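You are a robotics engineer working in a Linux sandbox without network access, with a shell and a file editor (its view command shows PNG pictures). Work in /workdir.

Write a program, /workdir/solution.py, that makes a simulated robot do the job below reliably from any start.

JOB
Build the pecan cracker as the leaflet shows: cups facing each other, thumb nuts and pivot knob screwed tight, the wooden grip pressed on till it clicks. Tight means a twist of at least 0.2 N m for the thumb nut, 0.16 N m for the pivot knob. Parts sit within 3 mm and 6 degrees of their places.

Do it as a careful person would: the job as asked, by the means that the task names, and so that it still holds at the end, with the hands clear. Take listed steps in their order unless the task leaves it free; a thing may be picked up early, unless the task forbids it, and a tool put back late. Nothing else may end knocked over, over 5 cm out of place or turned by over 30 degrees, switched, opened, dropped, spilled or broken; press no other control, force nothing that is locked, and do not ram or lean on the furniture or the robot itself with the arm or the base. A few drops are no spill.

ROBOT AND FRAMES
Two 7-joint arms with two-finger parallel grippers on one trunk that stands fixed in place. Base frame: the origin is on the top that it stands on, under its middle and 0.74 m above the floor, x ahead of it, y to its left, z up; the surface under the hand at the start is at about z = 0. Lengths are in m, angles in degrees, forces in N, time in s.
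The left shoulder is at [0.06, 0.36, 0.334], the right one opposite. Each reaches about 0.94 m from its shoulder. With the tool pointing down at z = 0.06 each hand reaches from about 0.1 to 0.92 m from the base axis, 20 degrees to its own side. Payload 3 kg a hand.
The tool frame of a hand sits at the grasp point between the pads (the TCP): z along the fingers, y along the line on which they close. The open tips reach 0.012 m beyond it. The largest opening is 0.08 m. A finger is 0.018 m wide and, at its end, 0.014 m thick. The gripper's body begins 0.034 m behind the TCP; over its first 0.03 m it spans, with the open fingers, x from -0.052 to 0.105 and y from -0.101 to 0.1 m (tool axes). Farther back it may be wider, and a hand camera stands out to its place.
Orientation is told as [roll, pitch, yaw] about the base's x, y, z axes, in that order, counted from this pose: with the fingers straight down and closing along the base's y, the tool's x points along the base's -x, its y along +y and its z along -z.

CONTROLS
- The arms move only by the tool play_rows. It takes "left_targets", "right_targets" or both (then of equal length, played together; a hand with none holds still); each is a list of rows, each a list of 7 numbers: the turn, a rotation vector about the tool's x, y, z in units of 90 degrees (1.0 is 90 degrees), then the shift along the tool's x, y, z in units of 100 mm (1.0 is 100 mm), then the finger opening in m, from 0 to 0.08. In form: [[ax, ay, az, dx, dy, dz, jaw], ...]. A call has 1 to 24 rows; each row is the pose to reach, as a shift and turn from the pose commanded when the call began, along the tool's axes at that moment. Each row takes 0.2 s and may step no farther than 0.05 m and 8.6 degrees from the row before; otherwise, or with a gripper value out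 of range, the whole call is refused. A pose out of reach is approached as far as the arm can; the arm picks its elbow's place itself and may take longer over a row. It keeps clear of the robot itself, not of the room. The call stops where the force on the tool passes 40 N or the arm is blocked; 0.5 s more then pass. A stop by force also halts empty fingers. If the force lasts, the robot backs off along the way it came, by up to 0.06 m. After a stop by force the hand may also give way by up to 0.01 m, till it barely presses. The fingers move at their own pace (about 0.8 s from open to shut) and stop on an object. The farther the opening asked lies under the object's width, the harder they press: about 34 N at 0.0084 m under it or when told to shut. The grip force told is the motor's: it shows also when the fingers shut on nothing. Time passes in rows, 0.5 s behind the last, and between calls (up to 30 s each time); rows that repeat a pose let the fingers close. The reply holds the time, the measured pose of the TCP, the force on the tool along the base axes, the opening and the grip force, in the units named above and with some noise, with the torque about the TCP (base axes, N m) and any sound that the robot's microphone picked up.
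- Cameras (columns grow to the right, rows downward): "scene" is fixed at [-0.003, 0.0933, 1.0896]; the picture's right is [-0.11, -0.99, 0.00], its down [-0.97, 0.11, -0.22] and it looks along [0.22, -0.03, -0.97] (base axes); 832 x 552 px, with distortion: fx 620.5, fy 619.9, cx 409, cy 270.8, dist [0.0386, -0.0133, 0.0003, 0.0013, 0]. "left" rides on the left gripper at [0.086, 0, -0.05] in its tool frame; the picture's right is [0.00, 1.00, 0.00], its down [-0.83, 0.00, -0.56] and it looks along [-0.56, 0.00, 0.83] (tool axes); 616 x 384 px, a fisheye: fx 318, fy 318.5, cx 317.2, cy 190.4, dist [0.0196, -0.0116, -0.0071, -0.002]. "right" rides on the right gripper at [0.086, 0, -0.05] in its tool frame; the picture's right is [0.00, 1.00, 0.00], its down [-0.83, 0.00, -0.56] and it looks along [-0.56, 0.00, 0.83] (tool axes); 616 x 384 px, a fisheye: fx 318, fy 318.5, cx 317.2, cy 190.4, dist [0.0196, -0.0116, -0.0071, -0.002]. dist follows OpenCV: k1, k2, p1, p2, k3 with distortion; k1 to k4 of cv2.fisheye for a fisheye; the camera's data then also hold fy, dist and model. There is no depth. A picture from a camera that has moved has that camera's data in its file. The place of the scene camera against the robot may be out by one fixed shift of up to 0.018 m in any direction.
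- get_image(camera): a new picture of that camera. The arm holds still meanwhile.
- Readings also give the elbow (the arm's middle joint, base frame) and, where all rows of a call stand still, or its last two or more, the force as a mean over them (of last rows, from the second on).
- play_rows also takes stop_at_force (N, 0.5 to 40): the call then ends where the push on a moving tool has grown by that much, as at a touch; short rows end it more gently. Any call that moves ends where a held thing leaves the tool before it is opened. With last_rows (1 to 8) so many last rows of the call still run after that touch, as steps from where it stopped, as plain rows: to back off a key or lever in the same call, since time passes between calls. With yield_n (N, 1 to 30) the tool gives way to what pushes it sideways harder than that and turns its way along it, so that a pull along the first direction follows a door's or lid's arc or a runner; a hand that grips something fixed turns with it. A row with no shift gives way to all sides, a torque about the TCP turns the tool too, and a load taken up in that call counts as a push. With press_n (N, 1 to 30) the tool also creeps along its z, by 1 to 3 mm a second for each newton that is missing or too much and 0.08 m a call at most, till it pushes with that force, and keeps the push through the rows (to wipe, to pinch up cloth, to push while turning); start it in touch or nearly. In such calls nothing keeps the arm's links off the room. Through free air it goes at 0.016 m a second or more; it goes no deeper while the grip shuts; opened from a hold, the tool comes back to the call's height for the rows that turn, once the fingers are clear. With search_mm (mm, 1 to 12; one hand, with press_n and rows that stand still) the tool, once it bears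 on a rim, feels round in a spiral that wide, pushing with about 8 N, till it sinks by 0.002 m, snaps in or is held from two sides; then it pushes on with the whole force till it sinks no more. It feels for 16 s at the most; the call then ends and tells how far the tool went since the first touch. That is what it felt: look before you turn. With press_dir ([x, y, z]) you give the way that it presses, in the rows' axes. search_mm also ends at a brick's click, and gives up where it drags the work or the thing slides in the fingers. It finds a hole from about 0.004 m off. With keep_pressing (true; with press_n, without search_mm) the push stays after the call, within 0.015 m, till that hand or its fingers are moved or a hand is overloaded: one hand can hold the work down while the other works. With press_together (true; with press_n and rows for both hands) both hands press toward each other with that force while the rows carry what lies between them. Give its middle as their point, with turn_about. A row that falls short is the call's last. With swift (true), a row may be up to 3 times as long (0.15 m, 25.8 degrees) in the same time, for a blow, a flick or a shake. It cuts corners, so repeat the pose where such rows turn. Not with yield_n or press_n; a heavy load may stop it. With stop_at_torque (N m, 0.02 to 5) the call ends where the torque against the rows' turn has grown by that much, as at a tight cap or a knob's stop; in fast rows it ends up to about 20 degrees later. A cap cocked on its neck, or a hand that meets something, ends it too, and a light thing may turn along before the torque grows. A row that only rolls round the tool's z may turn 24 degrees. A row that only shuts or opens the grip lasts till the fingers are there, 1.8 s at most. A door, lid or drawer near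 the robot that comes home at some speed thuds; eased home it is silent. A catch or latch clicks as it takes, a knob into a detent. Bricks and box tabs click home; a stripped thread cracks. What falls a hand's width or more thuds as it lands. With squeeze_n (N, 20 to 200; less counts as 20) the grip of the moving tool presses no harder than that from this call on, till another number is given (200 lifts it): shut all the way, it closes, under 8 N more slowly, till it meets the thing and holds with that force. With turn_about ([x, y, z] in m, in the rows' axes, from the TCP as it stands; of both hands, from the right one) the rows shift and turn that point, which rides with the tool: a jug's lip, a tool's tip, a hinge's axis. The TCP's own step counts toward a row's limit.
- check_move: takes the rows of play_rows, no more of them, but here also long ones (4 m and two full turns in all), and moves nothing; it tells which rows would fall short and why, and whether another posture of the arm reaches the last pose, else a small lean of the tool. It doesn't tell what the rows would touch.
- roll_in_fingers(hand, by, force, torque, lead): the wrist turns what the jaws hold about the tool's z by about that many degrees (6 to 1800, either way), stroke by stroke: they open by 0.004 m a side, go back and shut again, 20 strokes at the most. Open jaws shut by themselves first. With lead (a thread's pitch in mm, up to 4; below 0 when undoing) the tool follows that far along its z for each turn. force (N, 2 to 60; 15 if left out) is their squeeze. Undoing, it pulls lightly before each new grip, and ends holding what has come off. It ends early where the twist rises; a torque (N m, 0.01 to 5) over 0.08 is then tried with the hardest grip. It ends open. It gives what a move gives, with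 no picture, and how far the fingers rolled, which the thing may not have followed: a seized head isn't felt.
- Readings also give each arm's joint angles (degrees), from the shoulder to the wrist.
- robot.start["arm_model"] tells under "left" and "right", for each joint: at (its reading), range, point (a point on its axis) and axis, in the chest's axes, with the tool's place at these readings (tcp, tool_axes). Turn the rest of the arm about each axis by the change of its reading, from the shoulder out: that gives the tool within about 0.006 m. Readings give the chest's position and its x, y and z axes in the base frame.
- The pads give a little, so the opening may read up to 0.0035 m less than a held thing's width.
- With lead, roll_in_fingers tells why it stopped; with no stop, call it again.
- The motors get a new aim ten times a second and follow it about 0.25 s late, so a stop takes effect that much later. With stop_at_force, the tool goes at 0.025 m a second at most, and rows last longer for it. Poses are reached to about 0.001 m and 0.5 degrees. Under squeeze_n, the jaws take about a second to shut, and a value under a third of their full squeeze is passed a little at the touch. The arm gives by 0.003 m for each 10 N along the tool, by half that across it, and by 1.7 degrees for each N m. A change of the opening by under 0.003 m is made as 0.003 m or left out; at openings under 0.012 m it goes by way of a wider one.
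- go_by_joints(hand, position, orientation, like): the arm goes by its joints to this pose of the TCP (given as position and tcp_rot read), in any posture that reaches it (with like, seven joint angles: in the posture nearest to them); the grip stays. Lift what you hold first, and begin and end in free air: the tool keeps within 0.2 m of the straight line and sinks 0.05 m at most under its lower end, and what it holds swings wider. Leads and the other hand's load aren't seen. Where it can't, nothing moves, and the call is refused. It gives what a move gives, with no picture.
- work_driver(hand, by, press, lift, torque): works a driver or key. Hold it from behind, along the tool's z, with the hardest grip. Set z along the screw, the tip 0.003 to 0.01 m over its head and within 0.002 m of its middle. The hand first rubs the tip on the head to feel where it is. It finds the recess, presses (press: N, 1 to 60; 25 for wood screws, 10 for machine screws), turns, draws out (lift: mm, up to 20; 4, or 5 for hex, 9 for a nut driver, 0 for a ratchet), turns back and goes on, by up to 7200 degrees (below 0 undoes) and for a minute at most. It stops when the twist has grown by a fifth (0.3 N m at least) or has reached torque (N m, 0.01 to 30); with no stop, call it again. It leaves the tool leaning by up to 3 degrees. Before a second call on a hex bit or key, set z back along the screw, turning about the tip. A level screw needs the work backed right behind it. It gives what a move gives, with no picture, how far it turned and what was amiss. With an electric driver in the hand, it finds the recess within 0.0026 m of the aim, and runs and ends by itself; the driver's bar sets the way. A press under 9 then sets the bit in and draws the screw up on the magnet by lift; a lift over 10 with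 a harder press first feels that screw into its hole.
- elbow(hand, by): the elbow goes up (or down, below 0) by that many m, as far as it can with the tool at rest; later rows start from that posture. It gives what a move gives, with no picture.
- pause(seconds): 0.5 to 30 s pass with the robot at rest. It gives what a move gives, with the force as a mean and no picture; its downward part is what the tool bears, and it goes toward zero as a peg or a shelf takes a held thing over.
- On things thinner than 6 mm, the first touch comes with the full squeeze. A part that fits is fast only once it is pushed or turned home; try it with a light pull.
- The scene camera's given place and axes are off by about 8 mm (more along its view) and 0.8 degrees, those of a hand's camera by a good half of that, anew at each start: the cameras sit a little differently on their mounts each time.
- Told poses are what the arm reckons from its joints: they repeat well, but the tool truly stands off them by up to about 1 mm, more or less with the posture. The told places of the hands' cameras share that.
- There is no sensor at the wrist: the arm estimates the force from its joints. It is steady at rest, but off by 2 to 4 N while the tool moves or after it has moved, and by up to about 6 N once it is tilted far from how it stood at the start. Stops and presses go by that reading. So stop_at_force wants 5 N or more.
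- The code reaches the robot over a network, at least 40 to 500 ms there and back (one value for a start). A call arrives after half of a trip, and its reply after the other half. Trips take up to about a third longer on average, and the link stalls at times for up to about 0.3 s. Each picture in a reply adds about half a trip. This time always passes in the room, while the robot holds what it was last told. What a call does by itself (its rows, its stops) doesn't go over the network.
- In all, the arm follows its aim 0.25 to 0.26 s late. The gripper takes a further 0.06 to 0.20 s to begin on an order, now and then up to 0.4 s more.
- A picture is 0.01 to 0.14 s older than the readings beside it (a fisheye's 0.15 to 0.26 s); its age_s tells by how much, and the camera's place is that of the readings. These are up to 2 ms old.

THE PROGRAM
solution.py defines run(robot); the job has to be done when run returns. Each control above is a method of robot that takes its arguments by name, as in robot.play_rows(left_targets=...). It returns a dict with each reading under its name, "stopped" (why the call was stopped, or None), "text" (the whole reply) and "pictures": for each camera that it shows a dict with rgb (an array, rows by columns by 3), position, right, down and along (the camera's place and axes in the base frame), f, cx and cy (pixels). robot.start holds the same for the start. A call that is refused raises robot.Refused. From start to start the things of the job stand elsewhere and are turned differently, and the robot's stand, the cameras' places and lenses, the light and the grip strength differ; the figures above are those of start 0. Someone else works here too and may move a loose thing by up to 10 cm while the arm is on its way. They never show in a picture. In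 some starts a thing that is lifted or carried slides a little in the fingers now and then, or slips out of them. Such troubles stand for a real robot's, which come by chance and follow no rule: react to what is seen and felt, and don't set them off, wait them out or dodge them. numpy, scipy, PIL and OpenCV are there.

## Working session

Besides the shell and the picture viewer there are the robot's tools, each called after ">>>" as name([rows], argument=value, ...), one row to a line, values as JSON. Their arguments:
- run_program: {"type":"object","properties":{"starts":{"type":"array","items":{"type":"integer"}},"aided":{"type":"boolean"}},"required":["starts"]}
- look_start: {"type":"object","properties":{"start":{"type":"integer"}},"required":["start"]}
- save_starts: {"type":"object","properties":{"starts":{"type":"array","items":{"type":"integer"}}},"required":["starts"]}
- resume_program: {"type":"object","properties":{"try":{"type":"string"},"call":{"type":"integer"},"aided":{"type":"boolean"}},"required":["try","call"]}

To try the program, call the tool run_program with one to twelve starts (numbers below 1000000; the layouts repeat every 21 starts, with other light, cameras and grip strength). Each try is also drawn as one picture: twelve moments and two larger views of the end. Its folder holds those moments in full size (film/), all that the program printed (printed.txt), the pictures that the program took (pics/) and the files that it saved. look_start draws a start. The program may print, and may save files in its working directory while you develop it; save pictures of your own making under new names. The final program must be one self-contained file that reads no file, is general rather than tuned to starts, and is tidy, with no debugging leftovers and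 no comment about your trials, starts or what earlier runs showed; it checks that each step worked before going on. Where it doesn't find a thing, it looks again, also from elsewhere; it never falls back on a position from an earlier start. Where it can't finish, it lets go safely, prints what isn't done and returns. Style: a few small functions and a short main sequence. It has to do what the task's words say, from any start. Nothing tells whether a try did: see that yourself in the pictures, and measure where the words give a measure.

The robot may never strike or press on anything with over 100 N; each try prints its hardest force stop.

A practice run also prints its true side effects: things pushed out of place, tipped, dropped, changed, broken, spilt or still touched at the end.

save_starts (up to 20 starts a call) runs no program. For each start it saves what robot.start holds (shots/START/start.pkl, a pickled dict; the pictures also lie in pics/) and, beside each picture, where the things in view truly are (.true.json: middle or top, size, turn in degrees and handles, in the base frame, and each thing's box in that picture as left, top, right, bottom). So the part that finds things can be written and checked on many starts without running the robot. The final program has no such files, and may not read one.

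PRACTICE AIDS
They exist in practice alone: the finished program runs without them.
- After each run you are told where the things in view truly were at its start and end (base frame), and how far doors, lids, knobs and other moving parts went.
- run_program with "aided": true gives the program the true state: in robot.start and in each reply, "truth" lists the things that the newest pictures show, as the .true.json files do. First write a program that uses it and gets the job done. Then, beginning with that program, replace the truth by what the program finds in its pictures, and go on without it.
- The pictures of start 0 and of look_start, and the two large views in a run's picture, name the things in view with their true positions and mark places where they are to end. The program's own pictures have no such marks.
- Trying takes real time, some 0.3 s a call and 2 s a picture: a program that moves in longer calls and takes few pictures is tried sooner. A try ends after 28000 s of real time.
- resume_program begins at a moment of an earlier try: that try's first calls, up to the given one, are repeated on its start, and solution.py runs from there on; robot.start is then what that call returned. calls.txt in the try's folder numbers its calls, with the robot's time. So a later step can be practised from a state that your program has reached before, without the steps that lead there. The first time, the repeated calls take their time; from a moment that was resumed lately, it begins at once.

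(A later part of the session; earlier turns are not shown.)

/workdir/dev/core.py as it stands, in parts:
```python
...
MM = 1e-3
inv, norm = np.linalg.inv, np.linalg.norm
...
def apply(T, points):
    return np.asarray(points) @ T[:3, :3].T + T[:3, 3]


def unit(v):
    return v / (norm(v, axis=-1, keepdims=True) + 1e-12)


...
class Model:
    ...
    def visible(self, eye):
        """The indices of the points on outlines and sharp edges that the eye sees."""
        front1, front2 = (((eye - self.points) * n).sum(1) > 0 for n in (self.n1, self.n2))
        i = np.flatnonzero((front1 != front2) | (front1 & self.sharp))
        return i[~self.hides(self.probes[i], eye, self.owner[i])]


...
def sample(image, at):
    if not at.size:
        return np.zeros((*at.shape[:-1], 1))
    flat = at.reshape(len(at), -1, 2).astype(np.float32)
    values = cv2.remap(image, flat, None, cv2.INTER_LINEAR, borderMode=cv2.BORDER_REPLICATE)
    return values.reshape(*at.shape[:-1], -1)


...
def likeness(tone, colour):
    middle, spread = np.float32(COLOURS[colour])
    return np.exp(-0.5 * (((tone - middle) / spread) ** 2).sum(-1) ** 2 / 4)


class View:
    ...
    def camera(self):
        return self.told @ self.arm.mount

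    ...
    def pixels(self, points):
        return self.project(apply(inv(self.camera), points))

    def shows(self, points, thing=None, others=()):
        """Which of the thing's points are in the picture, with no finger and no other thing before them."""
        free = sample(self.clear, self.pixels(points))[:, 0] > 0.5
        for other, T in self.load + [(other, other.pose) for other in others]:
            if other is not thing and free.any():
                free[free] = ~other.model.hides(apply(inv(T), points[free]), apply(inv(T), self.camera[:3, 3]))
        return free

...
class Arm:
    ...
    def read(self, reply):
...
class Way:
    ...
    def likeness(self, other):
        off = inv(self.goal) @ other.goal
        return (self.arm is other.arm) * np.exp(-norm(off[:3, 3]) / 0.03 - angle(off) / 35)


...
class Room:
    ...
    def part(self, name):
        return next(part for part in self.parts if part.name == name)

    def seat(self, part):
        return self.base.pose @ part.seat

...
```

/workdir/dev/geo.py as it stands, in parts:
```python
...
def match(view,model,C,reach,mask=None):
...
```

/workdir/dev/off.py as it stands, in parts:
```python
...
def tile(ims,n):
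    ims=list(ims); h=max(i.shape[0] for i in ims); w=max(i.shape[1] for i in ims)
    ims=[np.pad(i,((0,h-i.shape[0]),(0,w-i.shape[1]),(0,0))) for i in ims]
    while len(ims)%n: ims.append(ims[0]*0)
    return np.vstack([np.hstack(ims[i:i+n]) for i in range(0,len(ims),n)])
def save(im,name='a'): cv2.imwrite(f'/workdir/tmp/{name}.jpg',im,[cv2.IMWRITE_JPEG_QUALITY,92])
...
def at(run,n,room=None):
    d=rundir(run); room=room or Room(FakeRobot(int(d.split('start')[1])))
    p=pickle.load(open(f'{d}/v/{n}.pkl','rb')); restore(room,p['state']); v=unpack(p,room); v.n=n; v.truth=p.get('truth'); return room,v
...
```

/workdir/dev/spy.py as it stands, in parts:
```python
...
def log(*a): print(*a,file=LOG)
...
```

```bash
cd /workdir; sed -n 1460,1876p solution.py
```

```text
    arm.held = inv(arm.tool) @ fit(part, arm.tool @ arm.held, [arm.look()], (0.3, 0.5, 0.2), (0.2, 0.2, 1),
                                   frame=arm.tool)[0]
    return arm


def lift(arm, mm):
    if not arm.slide(shift(z=mm) @ arm.tool):
        raise Trouble('it is stuck')


def check_hold(arm, view):
    """Finds how the load sits in the fingers, in which it may have slid or turned; returns the support."""
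    expected, best = arm.tool @ arm.held, -1
    for mm, degrees, gain in ((0.2, 0.2, 0), (3, 0.3, 0.08), (3, 5, 0.07), (6, 15, 0.1)):
        T, support = fit(arm.load, expected, [view], (mm, min(mm, 0.4), mm), (0.3, degrees, min(degrees, 0.7)),
                         frame=arm.tool @ shift(z=5))
        if support > best + gain:
            arm.held, best = inv(arm.tool) @ T if support > 0.35 else arm.held, support
    return best


def let_go(arm, rise, slack=7):
    """Eases the push, so that the hand does not spring down, then opens the jaws and rises."""
    part, arm.load = arm.load, None
    if part:
        part.pose = arm.tool @ arm.held
    if arm.push > 3:
        arm.slide(shift(z=min(GIVE * (arm.push - 2), 2)) @ arm.tool)
    if arm.opening == 0:
        arm.jaws(arm.width + slack + 1)
    arm.move(shift(z=rise) @ arm.tool, step=8)


def spare_places(room, part):
    """Points of the table, well apart, that are free, easy to reach and not far from the part; the best first."""
    points = np.array([(x, y, 0) for x in np.arange(0.16, 0.6, 0.02) for y in np.arange(-0.48, 0.49, 0.02)])
    taken = np.vstack([room.stand[room.stand[:, 2] < 0.15, :3]]
                      + [apply(thing.pose, skin) for thing, skin in room.skins.items()
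                         if thing is not part and thing.pose is not None])
    gaps = cdist(points[:, :2], taken[:, :2]).min(1) - norm(part.model.points - part.model.middle, axis=1).max()
    shoulders = cdist(points[:, :2], [arm.pivots[0, :2] for arm in room.arms]).min(1)
    cost = 0.5 * norm(points - part.middle(), axis=1) + 6 * np.maximum(0.06 - gaps, 0) + 3 * np.maximum(0.34 - shoulders, 0)
    due = next(other for other in room.parts if other is part or not other.fitted)
    if due is not part and due.pose is not None:
        cost += 5 * np.maximum(0.25 - norm(points - due.middle(), axis=1), 0)
    for _ in range(16):
        point = points[cost.argmin()]
        cost[norm(points - point, axis=1) < 0.07] = np.inf
        yield point


def spare_ways(room, arm, down):
    """Ways to put the load down, with this direction of its own downward, where it can be taken better."""
    part, was, found = arm.load, arm.load.pose, []
    holds, lying = seating_holds(room, part, down), part.model.resting(down)
    tool = lying @ inv(arm.held)
    rise = shift(z=max(0, 0.7 - lowest(tool[None], hand_boxes(arm.width + 10))[0] / MM))
    lying = turn('z', heading(arm.tool @ inv(tool))) @ lying
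    for rank, point in enumerate(list(spare_places(room, part))):
        poses = {yaw: pose(point) @ turn('z', yaw) @ lying for yaw in range(-180, 180, 30)}
        spots = [Way(arm, rise @ T @ inv(arm.held), arm.width + 10, rank / 8 + abs(yaw) / 360, T) for yaw, T in poses.items()]
        for way in room.feasible(spots, HOVER, 8)[:2 if part.turns is ANY_WAY and abs(down[2]) > 0.9 else 8]:
            part.pose = way.hold
            if room.gap_round(part) > 8:
                onward = price(direct_ways(room, part, holds)) if part.lean(down) < 1 else 0
                found.append(replace(way, cost=way.cost + onward))
        if sum(way.cost < EASY + rank / 2 for way in found) > 2:
            break
    part.pose = was
    return cheapest(found)


def set_aside(room, arm):
    """Puts the load down on a free place."""
    options = (spare_ways(room, arm, down) for _, down in landings(arm.load, Hold(inv(arm.held), arm.width))[:15:3])
    part, way = arm.load, room.go(next(filter(None, options), []))
    check_hold(arm, arm.look())
    goal = way.hold @ inv(arm.held)
    if lowest(goal[None], hand_boxes(arm.width + 10)) < 0.5 * MM or angle(inv(goal) @ way.goal) > 8:
        goal = way.goal
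    if arm.slide(shift(z=30) @ goal, 4, stop_at_force=TOUCH):
        arm.slide(shift(z=-2) @ goal, 2, stop_at_force=TOUCH)
    let_go(arm, HOVER, 10)
    part.pose = way.hold


def drag_ways(room, part):
    """Ways to draw a part along the table to where it can be gripped, at the cost of doing both."""
    was, found = part.pose, []
    seating, rough = seating_holds(room, part, part.down()), dict.fromkeys(room.arms, rough_holds(part)[:320:8])
    starts = direct_ways(room, part, dict.fromkeys(room.arms, dragging_holds(part)))[:150]
    starts = [way for k, way in enumerate(starts) if all(way.likeness(other) < 0.3 for other in starts[:k])][:5]
    obstacles, points = room.obstacles(room.arms[0], part, parked=True), apply(was, room.skins[part])

    def gap(step):
        return (cdist(points + step, obstacles[:, :3]) - obstacles[:, 3]).min()

    trails, least = dict.fromkeys(range(0, 360, 15), starts), min(gap(0), 0.01) - 1.5 * MM
    for length in np.arange(1, 7) * 0.04:
        for yaw, ways in trails.items():
            ahead = (room.base.pose @ turn('z', yaw))[:3, 0]
            step, clear = pose(length * ahead), ways and min(gap(length * ahead), gap((length - 0.02) * ahead)) > least
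            trails[yaw] = [way for way in ways if clear and room.feasible([replace(way, goal=step @ way.goal)], 30, 2, part)]
            if trails[yaw]:
                part.pose = step @ was
                onward = min(price(direct_ways(room, part, seating)), price(direct_ways(room, part, rough)) + EASY - 1)
                found += [replace(way, step=step, cost=way.cost / 2 + onward + 5 * length) for way in trails[yaw]]
        if price(found) < EASY + 25 * length:
            break
    part.pose = was
    return cheapest(found)


def drag(room, part, ways):
    """Draws a part under the tips of the shut fingers."""
    way = approach(room, part, ways)[0]
    arm = way.arm
    arm.slide(shift(z=-9) @ arm.tool, 1, stop_at_force=TOUCH)
    arm.slide(shift(z=-GIVE * max(0, TOUCH - arm.push)) @ arm.tool)
    arm.slide(way.step @ arm.tool, 5, stop_at_force=20)
    part.pose = way.step @ part.pose
    let_go(arm, 30)
    seek(room, part)


def relocate(room, part, ways):
    toppled = part.lean(part.down()) > 3
    arm = pick(room, part, ways)
    lift(arm, HOVER)
    set_aside(room, arm)
    if toppled:
        seek(room, part)


def blocker(room, part, cost):
    """A loose part without which this one could be taken for less than the cost."""
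    loose = [other for other in room.parts if other is not part and other.pose is not None and not other.fitted
             and norm(other.middle() - part.middle()) < 0.2]
    poses, found = [other.pose for other in loose], None
    for other in sorted(loose, key=lambda other: norm(other.middle() - part.middle()))[:4]:
        other.pose = None
        if price(rough_ways(room, part)) < cost:
            found = other
            break
    for other, T in zip(loose, poses):
        other.pose = T
    return found


def fetch(room, part):
    """Takes the part so that it can be fitted; if need be, it is first turned over or brought to a better place."""
    for hop in range(6):
        direct = direct_ways(room, part, seating_holds(room, part, part.down()))
        if price(direct) < EASY + 1 + 3 * hop or hop == 5:
            break
        rough, drags, other = rough_ways(room, part), [], None
        if min(price(rough), price(direct) - 2) > 2 * EASY:
            other = blocker(room, part, min(price(rough) - EASY, 4 * EASY))
            if apply(part.pose, part.model.corners)[:, 2].min() < 3 * MM:
                drags = drag_ways(room, part)
        if other and price(aside := rough_ways(room, other)) < min(price(rough), 4 * EASY):
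            relocate(room, other, aside)
        elif price(drags) + 1 + hop < min(price(direct), price(rough) + EASY - 1):
            drag(room, part, drags)
        elif price(rough) + EASY - 1 < price(direct):
            relocate(room, part, rough)
        else:
            break
    arm = pick(room, part, direct)
    lift(arm, HOVER)
    return arm


# ---------------------------------------------------------------- fitting parts

def aim(room, arm):
    """Brings the load just over its guide, and returns the tool's pose for the seat."""
    part = arm.load
    way = room.go(seat_ways(room, arm, part, Hold(inv(arm.held), arm.width), -1))
    views = []
    for height in (4, 2):
        views.append(arm.look())
        if check_hold(arm, views[-1]) < 0.35 or angle(inv(way.goal) @ room.seat(part) @ way.hold @ inv(arm.held)) > 12:
            raise Trouble('it sits askew in the fingers')
        check_base(room, views)
        if part.guide == 'shell pan':
            pan = room.part(part.guide)
            pan.pose = fit(pan, pan.pose, views, (1, 1, 0.2), (0, 0, 0.5), room.built())[0]
        goal = room.target(part) @ way.hold @ inv(arm.held)
        arm.move(shift(z=part.entry + height) @ goal, 0.5, step=3, stop_at_force=TOUCH)
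    return goal


def height_over(arm, goal):
    return (arm.tool[2, 3] - goal[2, 3]) / MM


def lower(arm, goal, below, step, force):
    """Goes down to so many mm below the goal, or until the push has grown by the force."""
    return arm.play(arm.rows(shift(z=-height_over(arm, goal) - below) @ arm.tool, step), stop_at_force=force)


def insert(arm, goal):
    """Lowers the load onto its guide; where it is stopped short, it feels for the way in."""
    for leeway in (0, 0.4, 0.8):
        lower(arm, goal, 2, 1 if arm.load.pitch else 2, TOUCH)
        if height_over(arm, goal) < arm.load.short + leeway:
            return
        arm.play(arm.rows(arm.tool, 1), press_n=8, search_mm=3, press_dir=(-arm.tool[2, :3]).tolist())
    raise Trouble('it does not go in')


def settle(arm, mm):
    """Rubs the load to and fro under a light push, so that it drops in all round."""
    arm.play([[0, 0, 0, x * mm / 100, y * mm / 100, 0, 0] for x, y in ((1, 0), (-1, 0), (0, 1), (0, -1), (0, 0))
              for _ in range(4)], press_n=6)


def press_on(arm, goal):
    """Pushes the load home, harder each time, until it has clicked."""
    for force in (10, 16, 24, 34):
        if not arm.snapped:
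            lower(arm, goal, force / 3, 1, force)


def centre(room, arm):
    """Shifts the seated load along the base to its very place."""
    part = arm.load
    goal = min((room.seat(part) @ other @ inv(arm.held) for other in part.turns), key=lambda T: angle(inv(T) @ arm.tool))
    goal = goal if part.turns is not ANY_WAY else pose((room.seat(part) - arm.tool @ arm.held)[:3, 3]) @ arm.tool
    arm.slide(shift(z=height_over(arm, goal)) @ goal, 1, stop_at_force=TOUCH)
    return goal


def screw(room, arm, goal):
    """Turns the load down its thread, stroke by stroke, until the fingers slip on it and it proves tight."""
    part, needed = arm.load, 360 * height_over(arm, goal) / arm.load.pitch
    yaws = open_yaws(room, arm, part)

    def rewind(spare=0):
        arm.jaws(part.width + 6)
        arm.roll(spare - free_turn(arm, yaws, arm.tool, arm.q, -1))
        arm.move(screwing_pose(room, part, heading(arm.tool @ DOWN)), 1.2, stop_at_force=15)

    def stroke(most):
        rewind()
        degrees = min(most, free_turn(arm, yaws, arm.tool, arm.q))
        if degrees < 40:
            raise Trouble('there is no room to turn it')
        arm.jaws(0)
        if abs(arm.width - part.width) > 4.5:
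            raise Trouble('it is not on its thread')
        arm.roll(degrees)
        return degrees

    turned = free_turn(arm, yaws, arm.tool, arm.q)
    arm.roll(turned, press_n=4)
    arm.load, part.pose = None, room.seat(part)
    while turned < needed + 1500:
        turned += stroke(360)
        if turned > needed - 500:
            turned += stroke(40)
            rewind(15)
            reply = arm.call('roll_in_fingers', hand=arm.side, by=45, force=60, torque=0.25, lead=part.pitch)
            if 'torque asked for' in reply['text']:
                return
    raise Trouble('it does not get tight')


def measure(room, part):
    """Finds how a part sits at its seat: level and where it was left, unless the pictures clearly say otherwise."""
    seat, others = room.seat(part), room.built()
    views = close_views(room, apply(seat, part.model.middle))
    check_base(room, views)
    left = pose(part.pose[:3, 3]) @ turn('z', heading(part.pose))
    fits = [(fit(part, T, views, mm, degrees, others), doubt) for T, mm, degrees, doubt in
            ((left, (1, 1, 0.5), (0, 0, 1), 0), (left, 3, (0, 0, 3), 0.03), (left, 3, 4, 0.1), (seat, 4, (0, 0, 3), 0.1))]
    (T, _), _ = max(fits, key=lambda item: item[0][1] - item[1])
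    if merit_of(part, T, views, others) < 0.35:
        raise Trouble('it is not at its seat')
    part.pose = shift(z=max(0, room.seat(part)[2, 3] - T[2, 3]) / MM) @ T


def is_caught(room, part):
    """Whether a part is down in its guide, on its thread or on its pin."""
    height = (part.middle() - apply(room.seat(part), part.model.middle))[2] / MM
    return (part.is_near(part.pose, room.seat(part), 12 if part.pitch else 18, 20) and between(part.down(), -UP) < 4
            and -3 < height < (part.entry if part.pitch or part.clicks else 2))


def install(room, part):
    """Takes a part from wherever it is to its seat, makes it fast, and checks that it is there."""
    if part.pose is None:
        seek(room, part)
    again = is_caught(room, part)
    if again:
        arm = pick(room, part, regrip_ways(room, part))
        goal = centre(room, arm)
    else:
        arm = fetch(room, part)
        arm.snapped = False
        goal = aim(room, arm)
        insert(arm, goal)
    if part.pitch:
        screw(room, arm, goal)
    elif part.clicks:
        press_on(arm, goal)
        if not (arm.snapped or again):
            raise Trouble('it does not click')
        centre(room, arm)
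    elif part.name == 'shell pan':
        settle(arm, 2)
        centre(room, arm)
    let_go(arm, part.entry + 30)
    measure(room, part)
    if not is_caught(room, part) or part.pose[2, 3] > room.seat(part)[2, 3] + 2.5 * MM:
        raise Trouble('it is not down in its seat')
    part.fitted = True
    true_up(room, part, False)


def stray(room, part):
    """How many mm a fitted part stands aside of its place, at its middle or where it is to guide another."""
    points = [part.model.middle] + [(inv(part.seat) @ other.seat)[:3, 3] for other in room.parts if other.guide == part.name]
    return norm((apply(part.pose, points) - apply(room.seat(part), points))[:, :2], axis=1).max() / MM


def true_up(room, part, look=True):
    """Sets a fitted part right if it stands off its place."""
    if look:
        measure(room, part)
    for limit in (1.6, 1.9, 2.2, 2.8):
        if part.pitch or stray(room, part) < limit and part.is_near(part.pose, room.seat(part), 4, 4):
            return
        ways = regrip_ways(room, part)
        if not ways and part.is_near(part.pose, room.seat(part), 3, 5):
            return
        arm = pick(room, part, ways)
        centre(room, arm)
        let_go(arm, part.entry + 30)
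        measure(room, part)
    raise Trouble('it stands off its place')


# ---------------------------------------------------------------- the job

def back_off(arm):
    """Raises a low hand; it keeps its load unless that is lost or stuck."""
    def rise():
        goal = shift(z=110 - arm.tool[2, 3] / MM) @ arm.tool
        return arm.tool[2, 3] > 0.1 or not arm.play(arm.rows(goal, 4), stop_at_force=12)['stopped']

    if arm.opening == 0 and (not arm.load or arm.load.fitted or not rise()):
        let_go(arm, 0)
    rise()


def recover(room, part, thorough):
    """Gets the hands free after a trouble, and finds out anew where things are."""
    for arm in room.arms:
        back_off(arm)
    for arm in room.arms:
        if arm.load:
            set_aside(room, arm)
    try:
        check_base(room, close_views(room, room.seat(part)[:3, 3]))
    except Trouble:
        find_base(room)
        check_base(room, base_views(room, room.arms[0]))
    if thorough:
        part.fallen = True
        loose = [other for other in room.parts if other is not part and not other.fitted]
        spot_all(room, loose, [view for arm in room.arms for view in table_views(room, arm)])
    for other in room.parts:
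        if other is part or other.fallen and not other.fitted:
            seek(room, other)
    part.fitted &= is_caught(room, part)


def make_sure(room, part):
    """Fits a part, or sets it right if it is fitted; after a trouble it tries again."""
    for attempt in range(12):
        try:
            if attempt:
                recover(room, part, attempt % 3 == 0)
            (true_up if part.fitted else install)(room, part)
            room.tried = []
            return
        except Trouble as error:
            trouble = Trouble(f'{part.name}: {error}')
            print(trouble)
    raise trouble


def leave(room):
    """Puts down what the hands still hold, and takes them clear of the work."""
    for arm in room.arms:
        try:
            back_off(arm)
            if arm.load:
                set_aside(room, arm)
            room.park(arm)
        except Trouble as trouble:
            print(f'The {arm.side} hand stays where it is: {trouble}.')


def run(robot):
    room = Room(robot)
    try:
        survey(room)
        for part in room.parts:
            for name in part.needs:
                make_sure(room, room.part(name))
            make_sure(room, part)
    except Exception as trouble:
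        print(f'Stopped at {trouble}. Not fitted:', ', '.join(part.name for part in room.parts if not part.fitted))
    leave(room)
```

```bash
cd /workdir; cat dev/spy.py | head -90; ls runs | tail -30 | tr '\n' ' '; sed -n 1,60p dev/off.py
```

```text
import pickle,time,sys,traceback,os
np.set_printoptions(suppress=True,linewidth=200,precision=2)
LOG=open('log.txt','w',buffering=1)
def log(*a): print(*a,file=LOG)
NAMES={'cracker base':'base','shell pan':'shell pan','anvil block':'anvil','ram bar':'ram','keeper plate':'keeper plate','pivot spacer':'spacer','cracker lever':'lever','toggle link':'toggle link','shell guard':'shell guard','thumb nut':'thumb nut','pivot knob':'pivot knob','lever grip':'grip','leaflet':'leaflet'}
G=type('G',(),{})(); G.room=None; G.spy=None; G.pic=0; G.depth=0
def fmt(T): return '%s %s'%((T[:3,3]*1e3).round(1),Rotation.from_matrix(T[:3,:3]).as_euler('xyz',degrees=True).round(1))
class Spy:
    def __init__(s,r,start=None,n=0): s.r=r; s.start=start or r.start; s.Refused=r.Refused; s.last=r.start; s.n=n; s.side='left'; G.spy=s
    def __getattr__(s,n):
        def f(**k):
            s.n+=1
            try: r=getattr(s.r,n)(**k)
            except s.Refused as e: s.n-=1; log('  REFUSED',s.n,n,str(e)[:300]); raise
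            s.last=r
            if n not in('get_image','pause') or k.get('seconds',0)>.5:
                side=s.side=k.get('hand') or ('left' if 'left_targets' in k else 'right' if 'right_targets' in k else s.side)
                L=[l for l in r['text'].splitlines() if not l.startswith(('left_','right_','chest','left joints','right joints','time_s','truth','every row','stops so far'))]
                o={a:b for a,b in k.items() if a not in('left_targets','right_targets','hand','position','orientation','like')}
                rows=k.get(side+'_targets')
                log('    >',s.n,'%.0fs'%r['time_s'],side[0],n,('%dx%s'%(len(rows),(np.array(rows[-1][3:6])*100).round(1)) if rows else ''),o or '','@',(np.array(r[side+'_position'])*1e3).round(1),r[side+'_tcp_rot'],'w%.1f'%(r[side+'_width']*1e3),'F',r[side+'_contact_force'],'T',r[side+'_wrist_torque'][2],(np.array(r[side+'_joint angles']).round().astype(int).tolist() if L or n=='go_by_joints' else ''),' | '.join(L)[:600])
            return r
        return f
def pack(v,**k):
    L=dict(v.lens); L['png']=cv2.imencode('.jpg',L.pop('rgb'),[cv2.IMWRITE_JPEG_QUALITY,97,cv2.IMWRITE_JPEG_SAMPLING_FACTOR,cv2.IMWRITE_JPEG_SAMPLING_FACTOR_444])[1]
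    return dict(lens=L,side=v.arm.side,tool=v.tool,q=v.arm.q,width=v.arm.width,**k)
def things(room): return [room.base,room.leaflet,*room.parts]
def state(room):
    return dict(n=G.spy.n,things=[{k:v for k,v in vars(t).items() if k in('pose','fitted','lying')} for t in things(room)],
        arms=[{**{k:getattr(a,k) for k in('mount','opening','held','tool','q','width')},'load':room.parts.index(a.load) if a.load else None} for a in room.arms])
def restore(room,st):
    for t,d in zip(things(room),st['things']): vars(t).update(d)
    for a,d in zip(room.arms,st['arms']): vars(a).update(d); a.load=None if d['load'] is None else room.parts[d['load']]
os.makedirs('v',exist_ok=True)
_look=Arm.look
def look(self):
    v=_look(self); G.truth=G.spy.last.get('truth') or []; v.n=G.spy.n; log('    look',v.n,self.side)
    pickle.dump(pack(v,state=state(G.room),truth=G.spy.last.get('truth')),open('v/%d.pkl'%v.n,'wb')); return v
Arm.look=look
_init=Room.__init__
def init(self,robot): _init(self,robot); G.room=self
Room.__init__=init
_fit=fit
def fit(thing,T,views,mm,degrees,others=(),frame=None):
    R,s=_fit(thing,T,views,mm,degrees,others,frame)
    if not G.depth:
        F=pose(apply(T,thing.model.middle)) if frame is None else frame
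        log('   fit',thing.name,[v.n for v in views],mm,'-> %.2f'%s,'moved',fmt(inv(F)@R@inv(T)@F))
    return R,s
_merit=merit_of
def merit_of(thing,T,views,others=()):
    m=_merit(thing,T,views,others)
    if not G.depth: log('   merit',thing.name,'%.2f'%m)
    return m
def trace(name,quiet=False,snap=False):
    if name not in globals(): return
    f=globals()[name]
    def g(*a,**k):
        t=time.process_time(); label=name+' '+' '.join(x.name if isinstance(x,Thing) else x.side if isinstance(x,Arm) else '' for x in a).strip()
        if snap: pickle.dump(dict(state(G.room),start={k:v for k,v in G.spy.start.items() if k not in('pictures','truth')}),open('v/state%d.pkl'%G.spy.n,'wb'))
        if not G.depth and not quiet: log('#',G.spy.n,label)
        G.depth+=quiet
        try: r=f(*a,**k)
        except Trouble as e: log('!! TROUBLE in',label,':',e); raise
        finally: G.depth-=quiet
        if quiet and not G.depth:
            if name=='best_sighting': log('  ',label,[v.n for v in a[2]],'%.2f'%r[0],r[1] is not None and ((apply(r[1],a[1].model.middle)*1e3).round().tolist(),'lean %.0f'%between(r[1][2,:3],UP),r[1][2,:3].round(2)),'| TRUE',[(t['centre'],t['yaw'],t['tilt']) for t in G.truth if NAMES[t['name']]==a[1].name],'%.1fs'%(time.process_time()-t))
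            elif name=='spot': log('  ',label,a[1].pose is not None and (a[1].middle()*1e3).round())
            elif name=='blocker': log('  ',label,r and r.name)
            else: log('  ',label,len(r),[(w.arm.side[0],round(float(w.cost),1),round(w.opening)) for w in r[:3]],'%.1fs'%(time.process_time()-t))
        if name=='measure':
            part=a[1]; est=apply(part.pose,part.model.middle); ts=[t for t in G.truth if NAMES[t['name']]==part.name]
            log('   MEASURED',part.name,'%.1f mm %.1f deg'%part.error(part.pose,a[0].seat(part)),fmt(inv(a[0].seat(part))@part.pose),'|',truth_rel(part))
        if name=='calibrate': log('   support %.2f'%r,'mount',fmt(a[1].mount),'base',fmt(a[0].base.pose))
        return r
    globals()[name]=g
for n in 'best_sighting spot direct_ways rough_ways drag_ways spare_ways blocker'.split(): trace(n,quiet=True)
for n in 'install true_up'.split(): trace(n,snap=True)
for n in 'survey find_base calibrate seek pick set_aside aim insert let_go recover check_hold press_on screw measure centre leave drag spot_all inspect'.split(): trace(n)
def truth_rel(part):
    est=part.middle(); ts=[t for t in G.truth if NAMES[t['name']]==part.name]; b=[t for t in G.truth if t['name']=='cracker base']
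    if not ts or not b: return ''
    t=min(ts,key=lambda t:norm(t['centre']-est)); B=pose((*b[0]['centre'][:2],0))@turn('z',b[0]['yaw'])
    return 'TRUE %s yaw %.0f tilt %s'%(((apply(inv(B),t['centre'])-apply(part.seat,part.model.middle))*1e3).round(1),(t['yaw']-b[0]['yaw']+180)%360-180,t['tilt'])
G.truth=[]
_run=run
RESUME=None; MAIN=None
def run(robot):
    t=time.time()
    try:
036_start116 036_start117 036_start118 036_start119 036_start120 036_start121 036_start122 036_start123 036_start124 036_start125 036_start132 036_start133 037_start15 037_start18 037_start19 037_start6 037_start7 037_start8 038_start126 038_start127 038_start128 038_start129 038_start130 038_start131 038_start134 038_start135 038_start136 038_start137 038_start138 038_start146 import sys,pickle,json,glob,time,os
sys.path.insert(0,'/workdir/dev')
from core import *
import core
np.set_printoptions(suppress=True,linewidth=200,precision=2)
class FakeRobot:
    def __init__(s,start): s.start=pickle.load(open(f'/workdir/shots/{start%21}/start.pkl','rb'))
def unpack(d,room):
    a=room.arms[d['side']=='right']; a.tool,a.q,a.width=d['tool'],d['q'],d['width']
    L=dict(d['lens']); L['rgb']=cv2.imdecode(L.pop('png'),1); v=View(L,a); v.name=d.get('name'); return v
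def tile(ims,n):
    ims=list(ims); h=max(i.shape[0] for i in ims); w=max(i.shape[1] for i in ims)
    ims=[np.pad(i,((0,h-i.shape[0]),(0,w-i.shape[1]),(0,0))) for i in ims]
    while len(ims)%n: ims.append(ims[0]*0)
    return np.vstack([np.hstack(ims[i:i+n]) for i in range(0,len(ims),n)])
def save(im,name='a'): cv2.imwrite(f'/workdir/tmp/{name}.jpg',im,[cv2.IMWRITE_JPEG_QUALITY,92])
NAMES={'cracker base':'base','shell pan':'shell pan','anvil block':'anvil','ram bar':'ram','keeper plate':'keeper plate','pivot spacer':'spacer','cracker lever':'lever','toggle link':'toggle link','shell guard':'shell guard','thumb nut':'thumb nut','pivot knob':'pivot knob','lever grip':'grip','leaflet':'leaflet'}
OFFS={'anvil':shift(-5),'ram':shift(5),'lever':shift(0,72),'grip':turn('z',180)}
def true_things(start):
    T={}
    for f in glob.glob(f'/workdir/shots/{start%21}/pics/*.true.json'):
        for t in json.load(open(f))['things']: T[t['name'],tuple(t['centre'])]=t
    return [(NAMES[t['name']],pose((*t['centre'][:2],0))@turn('z',t['yaw'])@OFFS.get(NAMES[t['name']],np.eye(4))) for t in T.values()]
def set_truth(room,start):
    for th in (room.base,room.leaflet,*room.parts): th.pose=None; th.fitted=False
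    for n,T in true_things(start):
        th=[t for t in (room.base,room.leaflet,*room.parts) if t.name==n and t.pose is None][0]; th.pose=T@th.lying
def overlay(view,items,s=2,crop=None,others=()):
    im=cv2.resize(view.lens['rgb'][:,:,::-1],None,fx=s,fy=s,interpolation=cv2.INTER_CUBIC); uv=None
    for k,(th,T) in enumerate(items):
        o=Outline(view,th,lambda x:inv(view.camera)@T,np.zeros(1),others)
        if uv is None: uv=view.pixels(apply(T,th.model.middle))
        for u in (o.at+.5)*s-.5: cv2.circle(im,(int(u[0]*16),int(u[1]*16)),12,[(255,0,255),(0,255,255),(255,255,0)][k%3],-1,cv2.LINE_AA,4)
    if crop: im=cv2.getRectSubPix(im,crop,tuple(float(c) for c in np.clip(uv,0,(615,383))*s))
    return im[::-1,::-1]
SURV={int(f.split('start')[1].split('/')[0]):f for f in sorted(glob.glob('/workdir/runs/01[01]_*/views.pkl'))}
def load(start):
    room=Room(FakeRobot(start)); V=[unpack(d,room) for d in pickle.load(open(SURV[start],'rb'))]
    return room,V
def why(tool,boxes,balls,ref=np.eye(4)):
    local=apply(inv(tool),balls[:,:3]); d=norm(np.maximum(abs(local[:,None]-boxes[0])-boxes[1],0),axis=2)-balls[:,3:]
    i,j=np.unravel_index(d.argmin(),d.shape); return 'gap %.1f box %d at %s'%(d[i,j]*1e3,j,apply(inv(ref),balls[i,:3])*1e3)
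def things(room): return [room.base,room.leaflet,*room.parts]
def restore(room,st):
    for t,d in zip(things(room),st['things']): vars(t).update(d)
    for a,d in zip(room.arms,st['arms']): vars(a).update(d); a.load=None if d['load'] is None else room.parts[d['load']]
def rundir(run): return sorted(glob.glob('/workdir/runs/%s*'%run))[0]
def at(run,n,room=None):
    d=rundir(run); room=room or Room(FakeRobot(int(d.split('start')[1])))
    p=pickle.load(open(f'{d}/v/{n}.pkl','rb')); restore(room,p['state']); v=unpack(p,room); v.n=n; v.truth=p.get('truth'); return room,v
def fmt(T): return '%s %s'%((T[:3,3]*1e3).round(1),Rotation.from_matrix(T[:3,:3]).as_euler('xyz',degrees=True).round(1))
def state_at(run,n):
    d=rundir(run); st=pickle.load(open(f'{d}/v/state{n}.pkl','rb'))
    r=FakeRobot(0); r.start=st['start']; room=Room(r); restore(room,st); return room
def which(room,arm,q):
    ob=room.obstacles(arm,parked=True); b=arm.balls(q[None])[0]; j=arm.shape[:,0]; tall=ob[ob[:,2]>.04]
    d=cdist(b[j>2,:3],tall[:,:3])-tall[:,3]-b[j>2,3:]; i,k=np.unravel_index(d.argmin(),d.shape)
    hb=hand_boxes(40); hg=gap_to_boxes(arm.tools(q[None]),hb,ob[ob[:,3]>.03])
    return 'link gap %.0f joint %d at %s vs %s hand gap %.0f'%(d[i,k]*1e3,j[j>2][i],(b[j>2][i]*1e3).round(),(tall[k]*1e3).round(),hg[0]*1e3)
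```

```bash
cd /workdir; grep -n -i "guard" runs/038_start126/log.txt | head -30 | cut -c1-200
```

```text
91:   spot shell guard [293. 393.  28.]
1366:# 989 install shell guard
1367:   direct_ways shell guard 0 [] 0.4s
1368:   rough_ways shell guard 26 [('l', 2.4, 59), ('r', 3.2, 32), ('r', 3.4, 59)] 5.5s
1369:# 989 pick shell guard
1374:   fit shell guard [994] (4, 4, 0.5) -> 0.84 moved [ 0.4 -0.2 -0.1] [ 0. -0.  0.]
1378:   fit shell guard [994, 998] (1.5, 1.5, 0.5) -> 0.86 moved [ 0.2 -0.1 -0.1] [ 0.  0. -0.]
1382:   fit shell guard [1002] (0.3, 0.5, 0.2) -> 0.81 moved [ 0.2 -0.6  0. ] [-0.   0.  -0.1]
1389:   fit shell guard [1006] (0.2, 0.2, 0.2) -> 0.78 moved [0.1 0.3 0. ] [0.  0.  0.1]
1390:   fit shell guard [1006] (3, 0.4, 3) -> 0.78 moved [ 0.4  0.4 -0.2] [ 0.  -0.   0.1]
1391:   fit shell guard [1006] (3, 0.4, 3) -> 0.77 moved [ 0.4  0.3 -0.2] [0.1 0.  0.2]
1392:   fit shell guard [1006] (6, 0.4, 6) -> 0.77 moved [ 0.4  0.3 -0.2] [0.1 0.  0.2]
1399:   direct_ways shell guard 21 [('l', 2.1, 32), ('l', 2.1, 32), ('l', 2.2, 32)] 0.2s
1400:# 1011 pick shell guard
1404:   fit shell guard [1015] (4, 4, 0.5) -> 0.84 moved [-0.6 -0.3 -0.3] [-0.  -0.   0.2]
1408:   fit shell guard [1015, 1019] (1.5, 1.5, 0.5) -> 0.77 moved [-0.1 -0.1 -0. ] [ 0.  -0.   0.1]
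1412:   fit shell guard [1023] (0.3, 0.5, 0.2) -> 0.73 moved [-0.5  0.2 -0.1] [ 0.  -0.   0.2]
1420:   fit shell guard [1029] (0.2, 0.2, 0.2) -> 0.44 moved [-0.3 -0.2 -0.2] [ 0.1  0.1 -0.1]
1421:   fit shell guard [1029] (3, 0.4, 3) -> 0.65 moved [ 1.2 -0.9 -0.4] [ 0.2  0.1 -0.3]
1422:   fit shell guard [1029] (3, 0.4, 3) -> 0.69 moved [-0.3 -0.7  0.8] [ 0.1  2.6 -0.7]
1423:   fit shell guard [1029] (6, 0.4, 6) -> 0.63 moved [ 0.2 -0.5 -0.7] [ 0.1  1.1 -0.5]
1432:   fit shell guard [1035] (0.2, 0.2, 0.2) -> 0.71 moved [-0.1  0.2 -0.1] [-0.1 -0.   0.1]
1433:   fit shell guard [1035] (3, 0.4, 3) -> 0.70 moved [-0.1  0.2 -0.2] [-0.1 -0.1  0.1]
1434:   fit shell guard [1035] (3, 0.4, 3) -> 0.71 moved [-0.   0.1 -0.2] [-0.  -0.1  0.2]
1435:   fit shell guard [1035] (6, 0.4, 6) -> 0.71 moved [-0.1  0.1 -0.2] [-0.  -0.1  0.2]
1445:# 1040 measure shell guard
1451:   fit shell guard [1043, 1046] (1, 1, 0.5) -> 0.63 moved [ 0.1  0.7 -0.4] [-0.  0. -0.]
1452:   fit shell guard [1043, 1046] 3 -> 0.62 moved [-0.5  1.2  0.5] [0.  0.  0.3]
1453:   fit shell guard [1043, 1046] 3 -> 0.82 moved [-2.1  0.4 -0. ] [ 0.   5.4 -0.8]
1454:   fit shell guard [1043, 1046] 4 -> 0.60 moved [-1.5 -0.6  3.2] [ 0.   0.  -0.2]
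```

```bash
cd /workdir; for d in runs/036_* runs/038_*; do python3 - "$d" <<'E'
import sys,re
L=open(sys.argv[1]+'/log.txt').read().splitlines()
i=[k for k,l in enumerate(L) if 'install shell guard' in l]
if not i: sys.exit()
out=[]
for k in range(i[0],len(L)):
    if re.match(r'# \d+ insert',L[k]):
        m=re.search(r'@ \[([^\]]*)\] \[([^\]]*)\].*F \[([^\]]*)\]',L[k+1]); out.append('z%s F%s tilt[%s]'%(m[1].split()[2],m[3].split(',')[2],m[2].rsplit(',',1)[0]))
    if 'merit shell guard' in L[k]: out.append('m'+L[k].split()[-1])
    if 'MEASURED shell guard' in L[k]: out.append(' '.join(L[k].split()[3:7]))
print(sys.argv[1][5:],' | '.join(out))
E
done; sed -n 1413,1460p runs/038_start126/log.txt | cut -c1-220 | grep -v "fit shell guard"
```

```text
036_start117 z88.1 F 3.5 tilt[0.1, -0.3] | m0.91 | 1.1 mm 0.1 deg
036_start118 z88. F 5.8 tilt[0.0, -0.1] | m0.36 | 1.3 mm 0.2 deg
036_start119 z88.6 F 4.5 tilt[0.2, 0.1] | m0.87 | 0.9 mm 0.4 deg
036_start120 z88.2 F 4.4 tilt[0.1, 0.1] | m0.81 | 0.5 mm 0.2 deg
036_start121 z88. F 2.2 tilt[-0.1, -0.1] | m0.89 | 1.0 mm 0.4 deg
036_start122 z90.9 F 0.9 tilt[-0.2, -0.2] | m0.82 | 0.9 mm 0.1 deg
036_start123 z88. F 1.1 tilt[-0.3, -0.3] | m0.87 | 1.2 mm 0.3 deg
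036_start124 z87.5 F 9.1 tilt[-0.1, 0.2] | m0.86 | 0.8 mm 0.4 deg
036_start132 z88.3 F 1.0 tilt[0.0, 0.4] | m0.84 | 1.7 mm 0.1 deg | m0.90 | 1.1 mm 0.1 deg
036_start133 z88.5 F 0.7 tilt[0.3, 0.0] | m0.86 | 1.3 mm 0.2 deg
038_start126 z91.1 F 1.5 tilt[-0.1, 0.3] | m0.82 | 5.7 mm 5.6 deg | z88. F 4.2 tilt[0.3, -0.3] | m0.87 | 1.1 mm 0.3 deg
038_start127 z88.1 F 2.1 tilt[-0.3, 0.1] | m0.88 | 0.6 mm 0.1 deg
038_start128 z87.9 F 1.4 tilt[0.5, 0.6] | m0.85 | 0.5 mm 0.2 deg
038_start129 z88.7 F 8.1 tilt[0.1, 0.3] | m0.86 | 1.2 mm 0.4 deg
038_start130 z88.4 F 5.6 tilt[0.0, 0.0] | m0.34 | m0.88 | 1.1 mm 0.1 deg
038_start131 z88.2 F 1.9 tilt[-0.2, 0.0] | m0.85 | 0.7 mm 0.1 deg
038_start134 z92.1 F 0.7 tilt[-0.4, 0.3] | m0.85 | 2.4 mm 0.5 deg | m0.86 | 0.7 mm 0.7 deg
038_start135 z87.8 F 4.4 tilt[0.3, 0.1] | m0.84 | 1.5 mm 0.2 deg
038_start136 z88.4 F 4.7 tilt[0.2, -0.1] | m0.82 | 1.6 mm 0.5 deg
038_start137 z93. F 2.0 tilt[-0.5, 0.0] | m0.78 | 5.3 mm 6.7 deg | z88.2 F 2.1 tilt[0.0, 3.0] | m0.89 | 0.8 mm 0.1 deg
038_start138 z86.8 F 3.6 tilt[0.0, 0.7] | m0.88 | 1.5 mm 0.2 deg
038_start146 z87.8 F -0.7 tilt[0.1, -0.5] | m0.87 | 0.9 mm 0.2 deg
    > 1024 1583s l play_rows 4x[  0.2   0.  -65. ]  @ [399.  399.1 121.6] [0.0, 0.2, -168.5] w12.5 F [0.0, 0.4, 0.1] T 0.1 [-6, -8, -1, 167, 0, 21, -175] head pan, tilt: [11.0, 68.8]
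# 1024 aim left
    > 1025 1587s l go_by_joints   @ [411.1 250.5 158.2] [-0.2, 0.0, -84.4] w12.5 F [0.6, 2.1, 1.1] T 0.16 [16, -11, 1, 162, 1, 30, -68] head pan, tilt: [11.0, 68.8]
    > 1026 1590s l go_by_joints   @ [353.5 102.5 200.2] [0.0, 0.3, -0.3] w12.5 F [0.9, 1.4, 0.2] T 0.19 [40, -14, 1, 156, 1, 38, 40] head pan, tilt: [11.0, 68.8]
    > 1027 1591s l go_by_joints   @ [353.8 102.8 125.9] [0.0, 0.2, -0.3] w12.5 F [0.3, 0.7, 0.4] T 0.29 [39, -2, 2, 158, 0, 24, 40] head pan, tilt: [11.0, 68.8]
    look 1029 left
# 1029 check_hold left
   fit base [1029] (1.5, 1.5, 0.7) -> 0.72 moved [-0.  -0.4 -0. ] [-0.   0.  -0.1]
   fit shell pan [1029] (1, 1, 0.2) -> 0.75 moved [-1.5 -0.  -0. ] [-0. -0.  0.]
    > 1030 1595s l play_rows 9x[ 0.3  0.5 26.8] {'stop_at_force': 8} @ [353.7 103.2  98.3] [0.1, -0.2, -0.3] w12.5 F [0.0, -0.3, 1.5] T 0.45 [39, 4, 2, 158, -1, 18, 42] head pan, tilt: [11.0, 68.8]
    > 1031 1596s l play_rows 1x[ 0.2  0.1 -1. ] {'stop_at_force': 8} @ [353.7 102.9  99.7] [0.1, -0.2, -0.3] w12.5 F [0.1, 0.6, 0.1] T 0.38 [39, 4, 2, 158, -1, 18, 42] head pan, tilt: [11.0, 68.8]
    > 1032 1596s l play_rows 1x[0.3 0.4 0.4] {'stop_at_force': 8} @ [352.5 103.8  99.6] [0.5, 0.4, -0.3] w12.5 F [-0.7, 0.6, -0.8] T 0.24 [39, 4, 2, 158, -1, 19, 42] head pan, tilt: [11.0, 68.8]
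    > 1033 1597s l play_rows 1x[-1.  -0.5  0.3] {'stop_at_force': 8} @ [353.6 103.5  99.4] [0.1, -0.2, -0.3] w12.5 F [-1.1, 0.8, -0.8] T 0.27 [39, 4, 2, 158, -1, 18, 42] head pan, tilt: [11.0, 68.8]
    look 1035 left
# 1035 check_hold left
   fit base [1029, 1035] (1.5, 1.5, 0.7) -> 0.70 moved [-0.   0.1  0.1] [-0. -0.  0.]
   fit shell pan [1029, 1035] (1, 1, 0.2) -> 0.72 moved [-0.   0.2 -0. ] [ 0.  -0.  -0.1]
    > 1036 1599s l play_rows 1x[ 0.3 -0.2  2.1] {'stop_at_force': 8} @ [353.8 103.4  97. ] [0.1, -0.2, -0.3] w12.5 F [-0.2, 0.1, -0.4] T 0.37 [39, 4, 2, 158, -1, 18, 42] head pan, tilt: [11.0, 68.8]
    > 1037 1600s l play_rows 1x[ 0.5 -0.  -0.3] {'stop_at_force': 8} @ [353.  103.4  97.2] [0.0, 0.3, -0.3] w12.5 F [0.7, -0.3, -0.8] T 0.34 [39, 4, 2, 158, 0, 18, 41] head pan, tilt: [11.0, 68.8]
# 1037 insert left
    > 1038 1602s l play_rows 6x[-0.1  0.  11.9] {'stop_at_force': 8} @ [353.6 102.4  91.1] [-0.1, 0.3, -0.2] w12.3 F [0.9, -0.2, 1.5] T 0.29 [39, 5, 2, 158, 0, 17, 41] head pan, tilt: [11.0, 68.8] | stopped in row 6 (lef
# 1038 let_go left
    > 1039 1603s l play_rows 1x[ 0. -0. -0.]  @ [353.3 103.4  91. ] [0.0, 0.3, -0.3] w20.3 F [1.4, -0.8, 0.9] T 0.38 [39, 5, 2, 158, 0, 17, 41] head pan, tilt: [11.0, 68.8]
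    > 1040 1604s l play_rows 5x[  0.2   0.  -38. ]  @ [353.5 103.2 129.6] [-0.1, 0.2, -0.2] w20.3 F [-0.8, 0.1, -0.7] T 0.11 [39, -2, 2, 158, 1, 24, 40] head pan, tilt: [11.0, 68.8]
# 1040 measure shell guard
    > 1041 1607s l go_by_joints   @ [377.3  94.6 135.4] [0.2, -0.1, -20.0] w20.3 F [-1.6, 1.1, 0.1] T 0.14 [38, 0, 2, 154, 0, 26, 20] head pan, tilt: [11.0, 68.8]
    look 1043 left
    > 1044 1612s l go_by_joints   @ [349.2  77.9 135. ] [0.2, -0.1, -100.0] w20.3 F [0.8, 1.2, -1.2] T 0.15 [40, -2, 4, 156, 0, 26, -56] head pan, tilt: [11.0, 68.8]
    look 1046 left
   fit base [1043, 1046] (1.5, 1.5, 0.7) -> 0.61 moved [-0.1  0.4 -0.3] [0. 0. 0.]
   merit shell guard 0.82
   MEASURED shell guard 5.7 mm 5.6 deg [ 1.5 -6.4  4.2] [-5.6 -0.  -0.8] | 
!! TROUBLE in install shell guard : it is not down in its seat
# 1046 recover shell guard
    > 1047 1618s l go_by_joints   @ [330.1  95.1 134.8] [0.1, 0.2, -160.0] w20.3 F [0.5, 0.6, 1.3] T 0.29 [42, -5, 2, 160, 0, 24, -116] head pan, tilt: [11.0, 68.8]
    look 1049 left
```

```bash
cd /workdir; sed -n 90,140p dev/spy.py; cat dev/build.py; cat > dev/t48.py <<'E'
from off import *
for run in sorted(glob.glob('/workdir/runs/03[68]_*')):
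    name=os.path.basename(run)
    L=open(run+'/log.txt').read().splitlines()
    ks=[k for k,l in enumerate(L) if 'merit shell guard' in l]
    if not ks: continue
    k=ks[0]; ns=[int(l.split()[1]) for l in L[k-14:k] if l.strip().startswith('look')][-2:]
    out=[]
    for n in ns:
        room,v=at(name,n); part=room.parts[12]; T=room.seat(part); m=part.model
        i=m.visible(apply(inv(T),v.camera[:3,3])); i=i[v.shows(apply(T,m.probes[i]),part,())]; kk=i[m.owner[i]==0]
        inside=apply(T,m.points[kk]-2.5*MM*unit(m.n1[kk]+m.n2[kk])); t=sample(v.tones,v.pixels(inside))[:,0] if 0 else sample(v.tones,v.pixels(inside)).reshape(-1,3)
        out.append('%s %.2f'%(np.median(t,0).round(2),likeness(t,'orange').mean()))
    print(name[4:],ns,*out)
E
cd dev; OPENBLAS_NUM_THREADS=1 python3 t48.py
```

```text
    try:
        if RESUME:
            st=pickle.loads(RESUME); room=Room(Spy(robot,st['start'],st['n'])); restore(room,st); MAIN(room)
        elif MAIN: MAIN(Room(Spy(robot)))
        else: _run(Spy(robot))
    except Exception as e:
        log(traceback.format_exc()); print('EXC',repr(e))
    log('real %.0f s cpu %.0f s'%(time.time()-t,time.process_time()))
    if G.room and G.room.base.pose is not None:
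        log('base',fmt(G.room.base.pose))
        for p in G.room.parts:
            if p.fitted: log(p.name,fmt(inv(G.room.seat(p))@p.pose))
import sys,glob,os
src='\n\n'.join(open(f).read() for f in sorted(glob.glob('/workdir/src/*.py')))
open('/workdir/dev/core.py','w').write(src)
extra=''
for f in sys.argv[1:]:
    if f.endswith('.py'): extra+='\n\n'+open(f).read()
    elif f.endswith('.pkl'): extra+='\n\nRESUME=%r\n'%open(f,'rb').read()
if sys.argv[1:]: open('/workdir/solution.py','w').write(src+extra)
print(len(src.splitlines()),'lines')
start117 [983, 986] [ 0.33 -0.42  0.24] 0.89 [ 0.18 -0.26  0.17] 0.63
start118 [1048, 1051] [-0.19  0.13  0.4 ] 0.00 [-0.11 -0.07  0.65] 0.00
start119 [1079, 1082] [ 0.25 -0.39  0.08] 0.80 [ 0.31 -0.43  0.07] 0.67
start120 [1068, 1071] [ 0.34 -0.36 -0.13] 0.99 [ 0.36 -0.4  -0.18] 0.95
start121 [1159, 1162] [ 0.33 -0.35  0.07] 0.96 [ 0.3  -0.43  0.04] 0.94
start122 [1120, 1123] [ 0.33 -0.4   0.  ] 0.94 [ 0.34 -0.34 -0.13] 0.99
start123 [1146, 1149] [ 0.3  -0.42  0.2 ] 0.64 [ 0.17 -0.38  0.31] 0.46
start124 [1366, 1369] [ 0.28 -0.37  0.1 ] 0.95 [ 0.24 -0.33  0.69] 0.22
start132 [1067, 1070] [ 0.3  -0.45  0.09] 0.80 [ 0.29 -0.37  0.11] 0.73
start133 [1215, 1218] [ 0.31 -0.32 -0.07] 0.81 [ 0.27 -0.33  0.03] 0.70
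start126 [1043, 1046] [ 0.15 -0.21  0.03] 0.42 [ 0.17 -0.02 -0.13] 0.44
start127 [1107, 1110] [ 0.34 -0.42 -0.1 ] 0.99 [ 0.34 -0.38 -0.05] 0.68
start128 [1026, 1029] [ 0.28 -0.38  0.12] 0.53 [ 0.29 -0.42  0.06] 0.93
start129 [1055, 1058] [ 0.27 -0.35  0.06] 0.94 [ 0.27 -0.37  0.26] 0.52
start130 [1019, 1022] [-0.12 -0.3   0.13] 0.00 [-0.15 -0.26  0.2 ] 0.00
start131 [1152, 1155] [ 0.35 -0.33 -0.14] 0.97 [-0.14 -0.06  0.6 ] 0.00
start134 [1087, 1090] [ 0.31 -0.43 -0.03] 0.84 [ 0.3  -0.38 -0.02] 0.93
start135 [1062, 1065] [ 0.29 -0.35  0.04] 0.97 [ 0.23 -0.29  0.41] 0.55
start136 [970, 973] [ 0.33 -0.37 -0.4 ] 0.93 [ 0.31 -0.34 -0.18] 0.80
start137 [1062, 1065] [ 0.23 -0.17 -0.11] 0.50 [ 0.23 -0.35  0.07] 0.56
start138 [1003, 1006] [ 0.28 -0.39  0.14] 0.94 [ 0.34 -0.38  0.01] 0.95
start146 [1052, 1055] [ 0.28 -0.38 -0.04] 0.82 [ 0.22 -0.31  0.07] 0.65
```

```bash
cd /workdir/dev; cat > t49.py <<'E'
from off import *
ims=[]
for name,ns in (('036_start118',(1048,1051)),('038_start130',(1019,1022))):
    for n in ns:
        room,v=at(name,n); ims.append(v.lens['rgb'][::-1,::-1,::-1])
save(tile(ims,2))
E
OPENBLAS_NUM_THREADS=1 python3 t49.py
```

```text
(no output)
```

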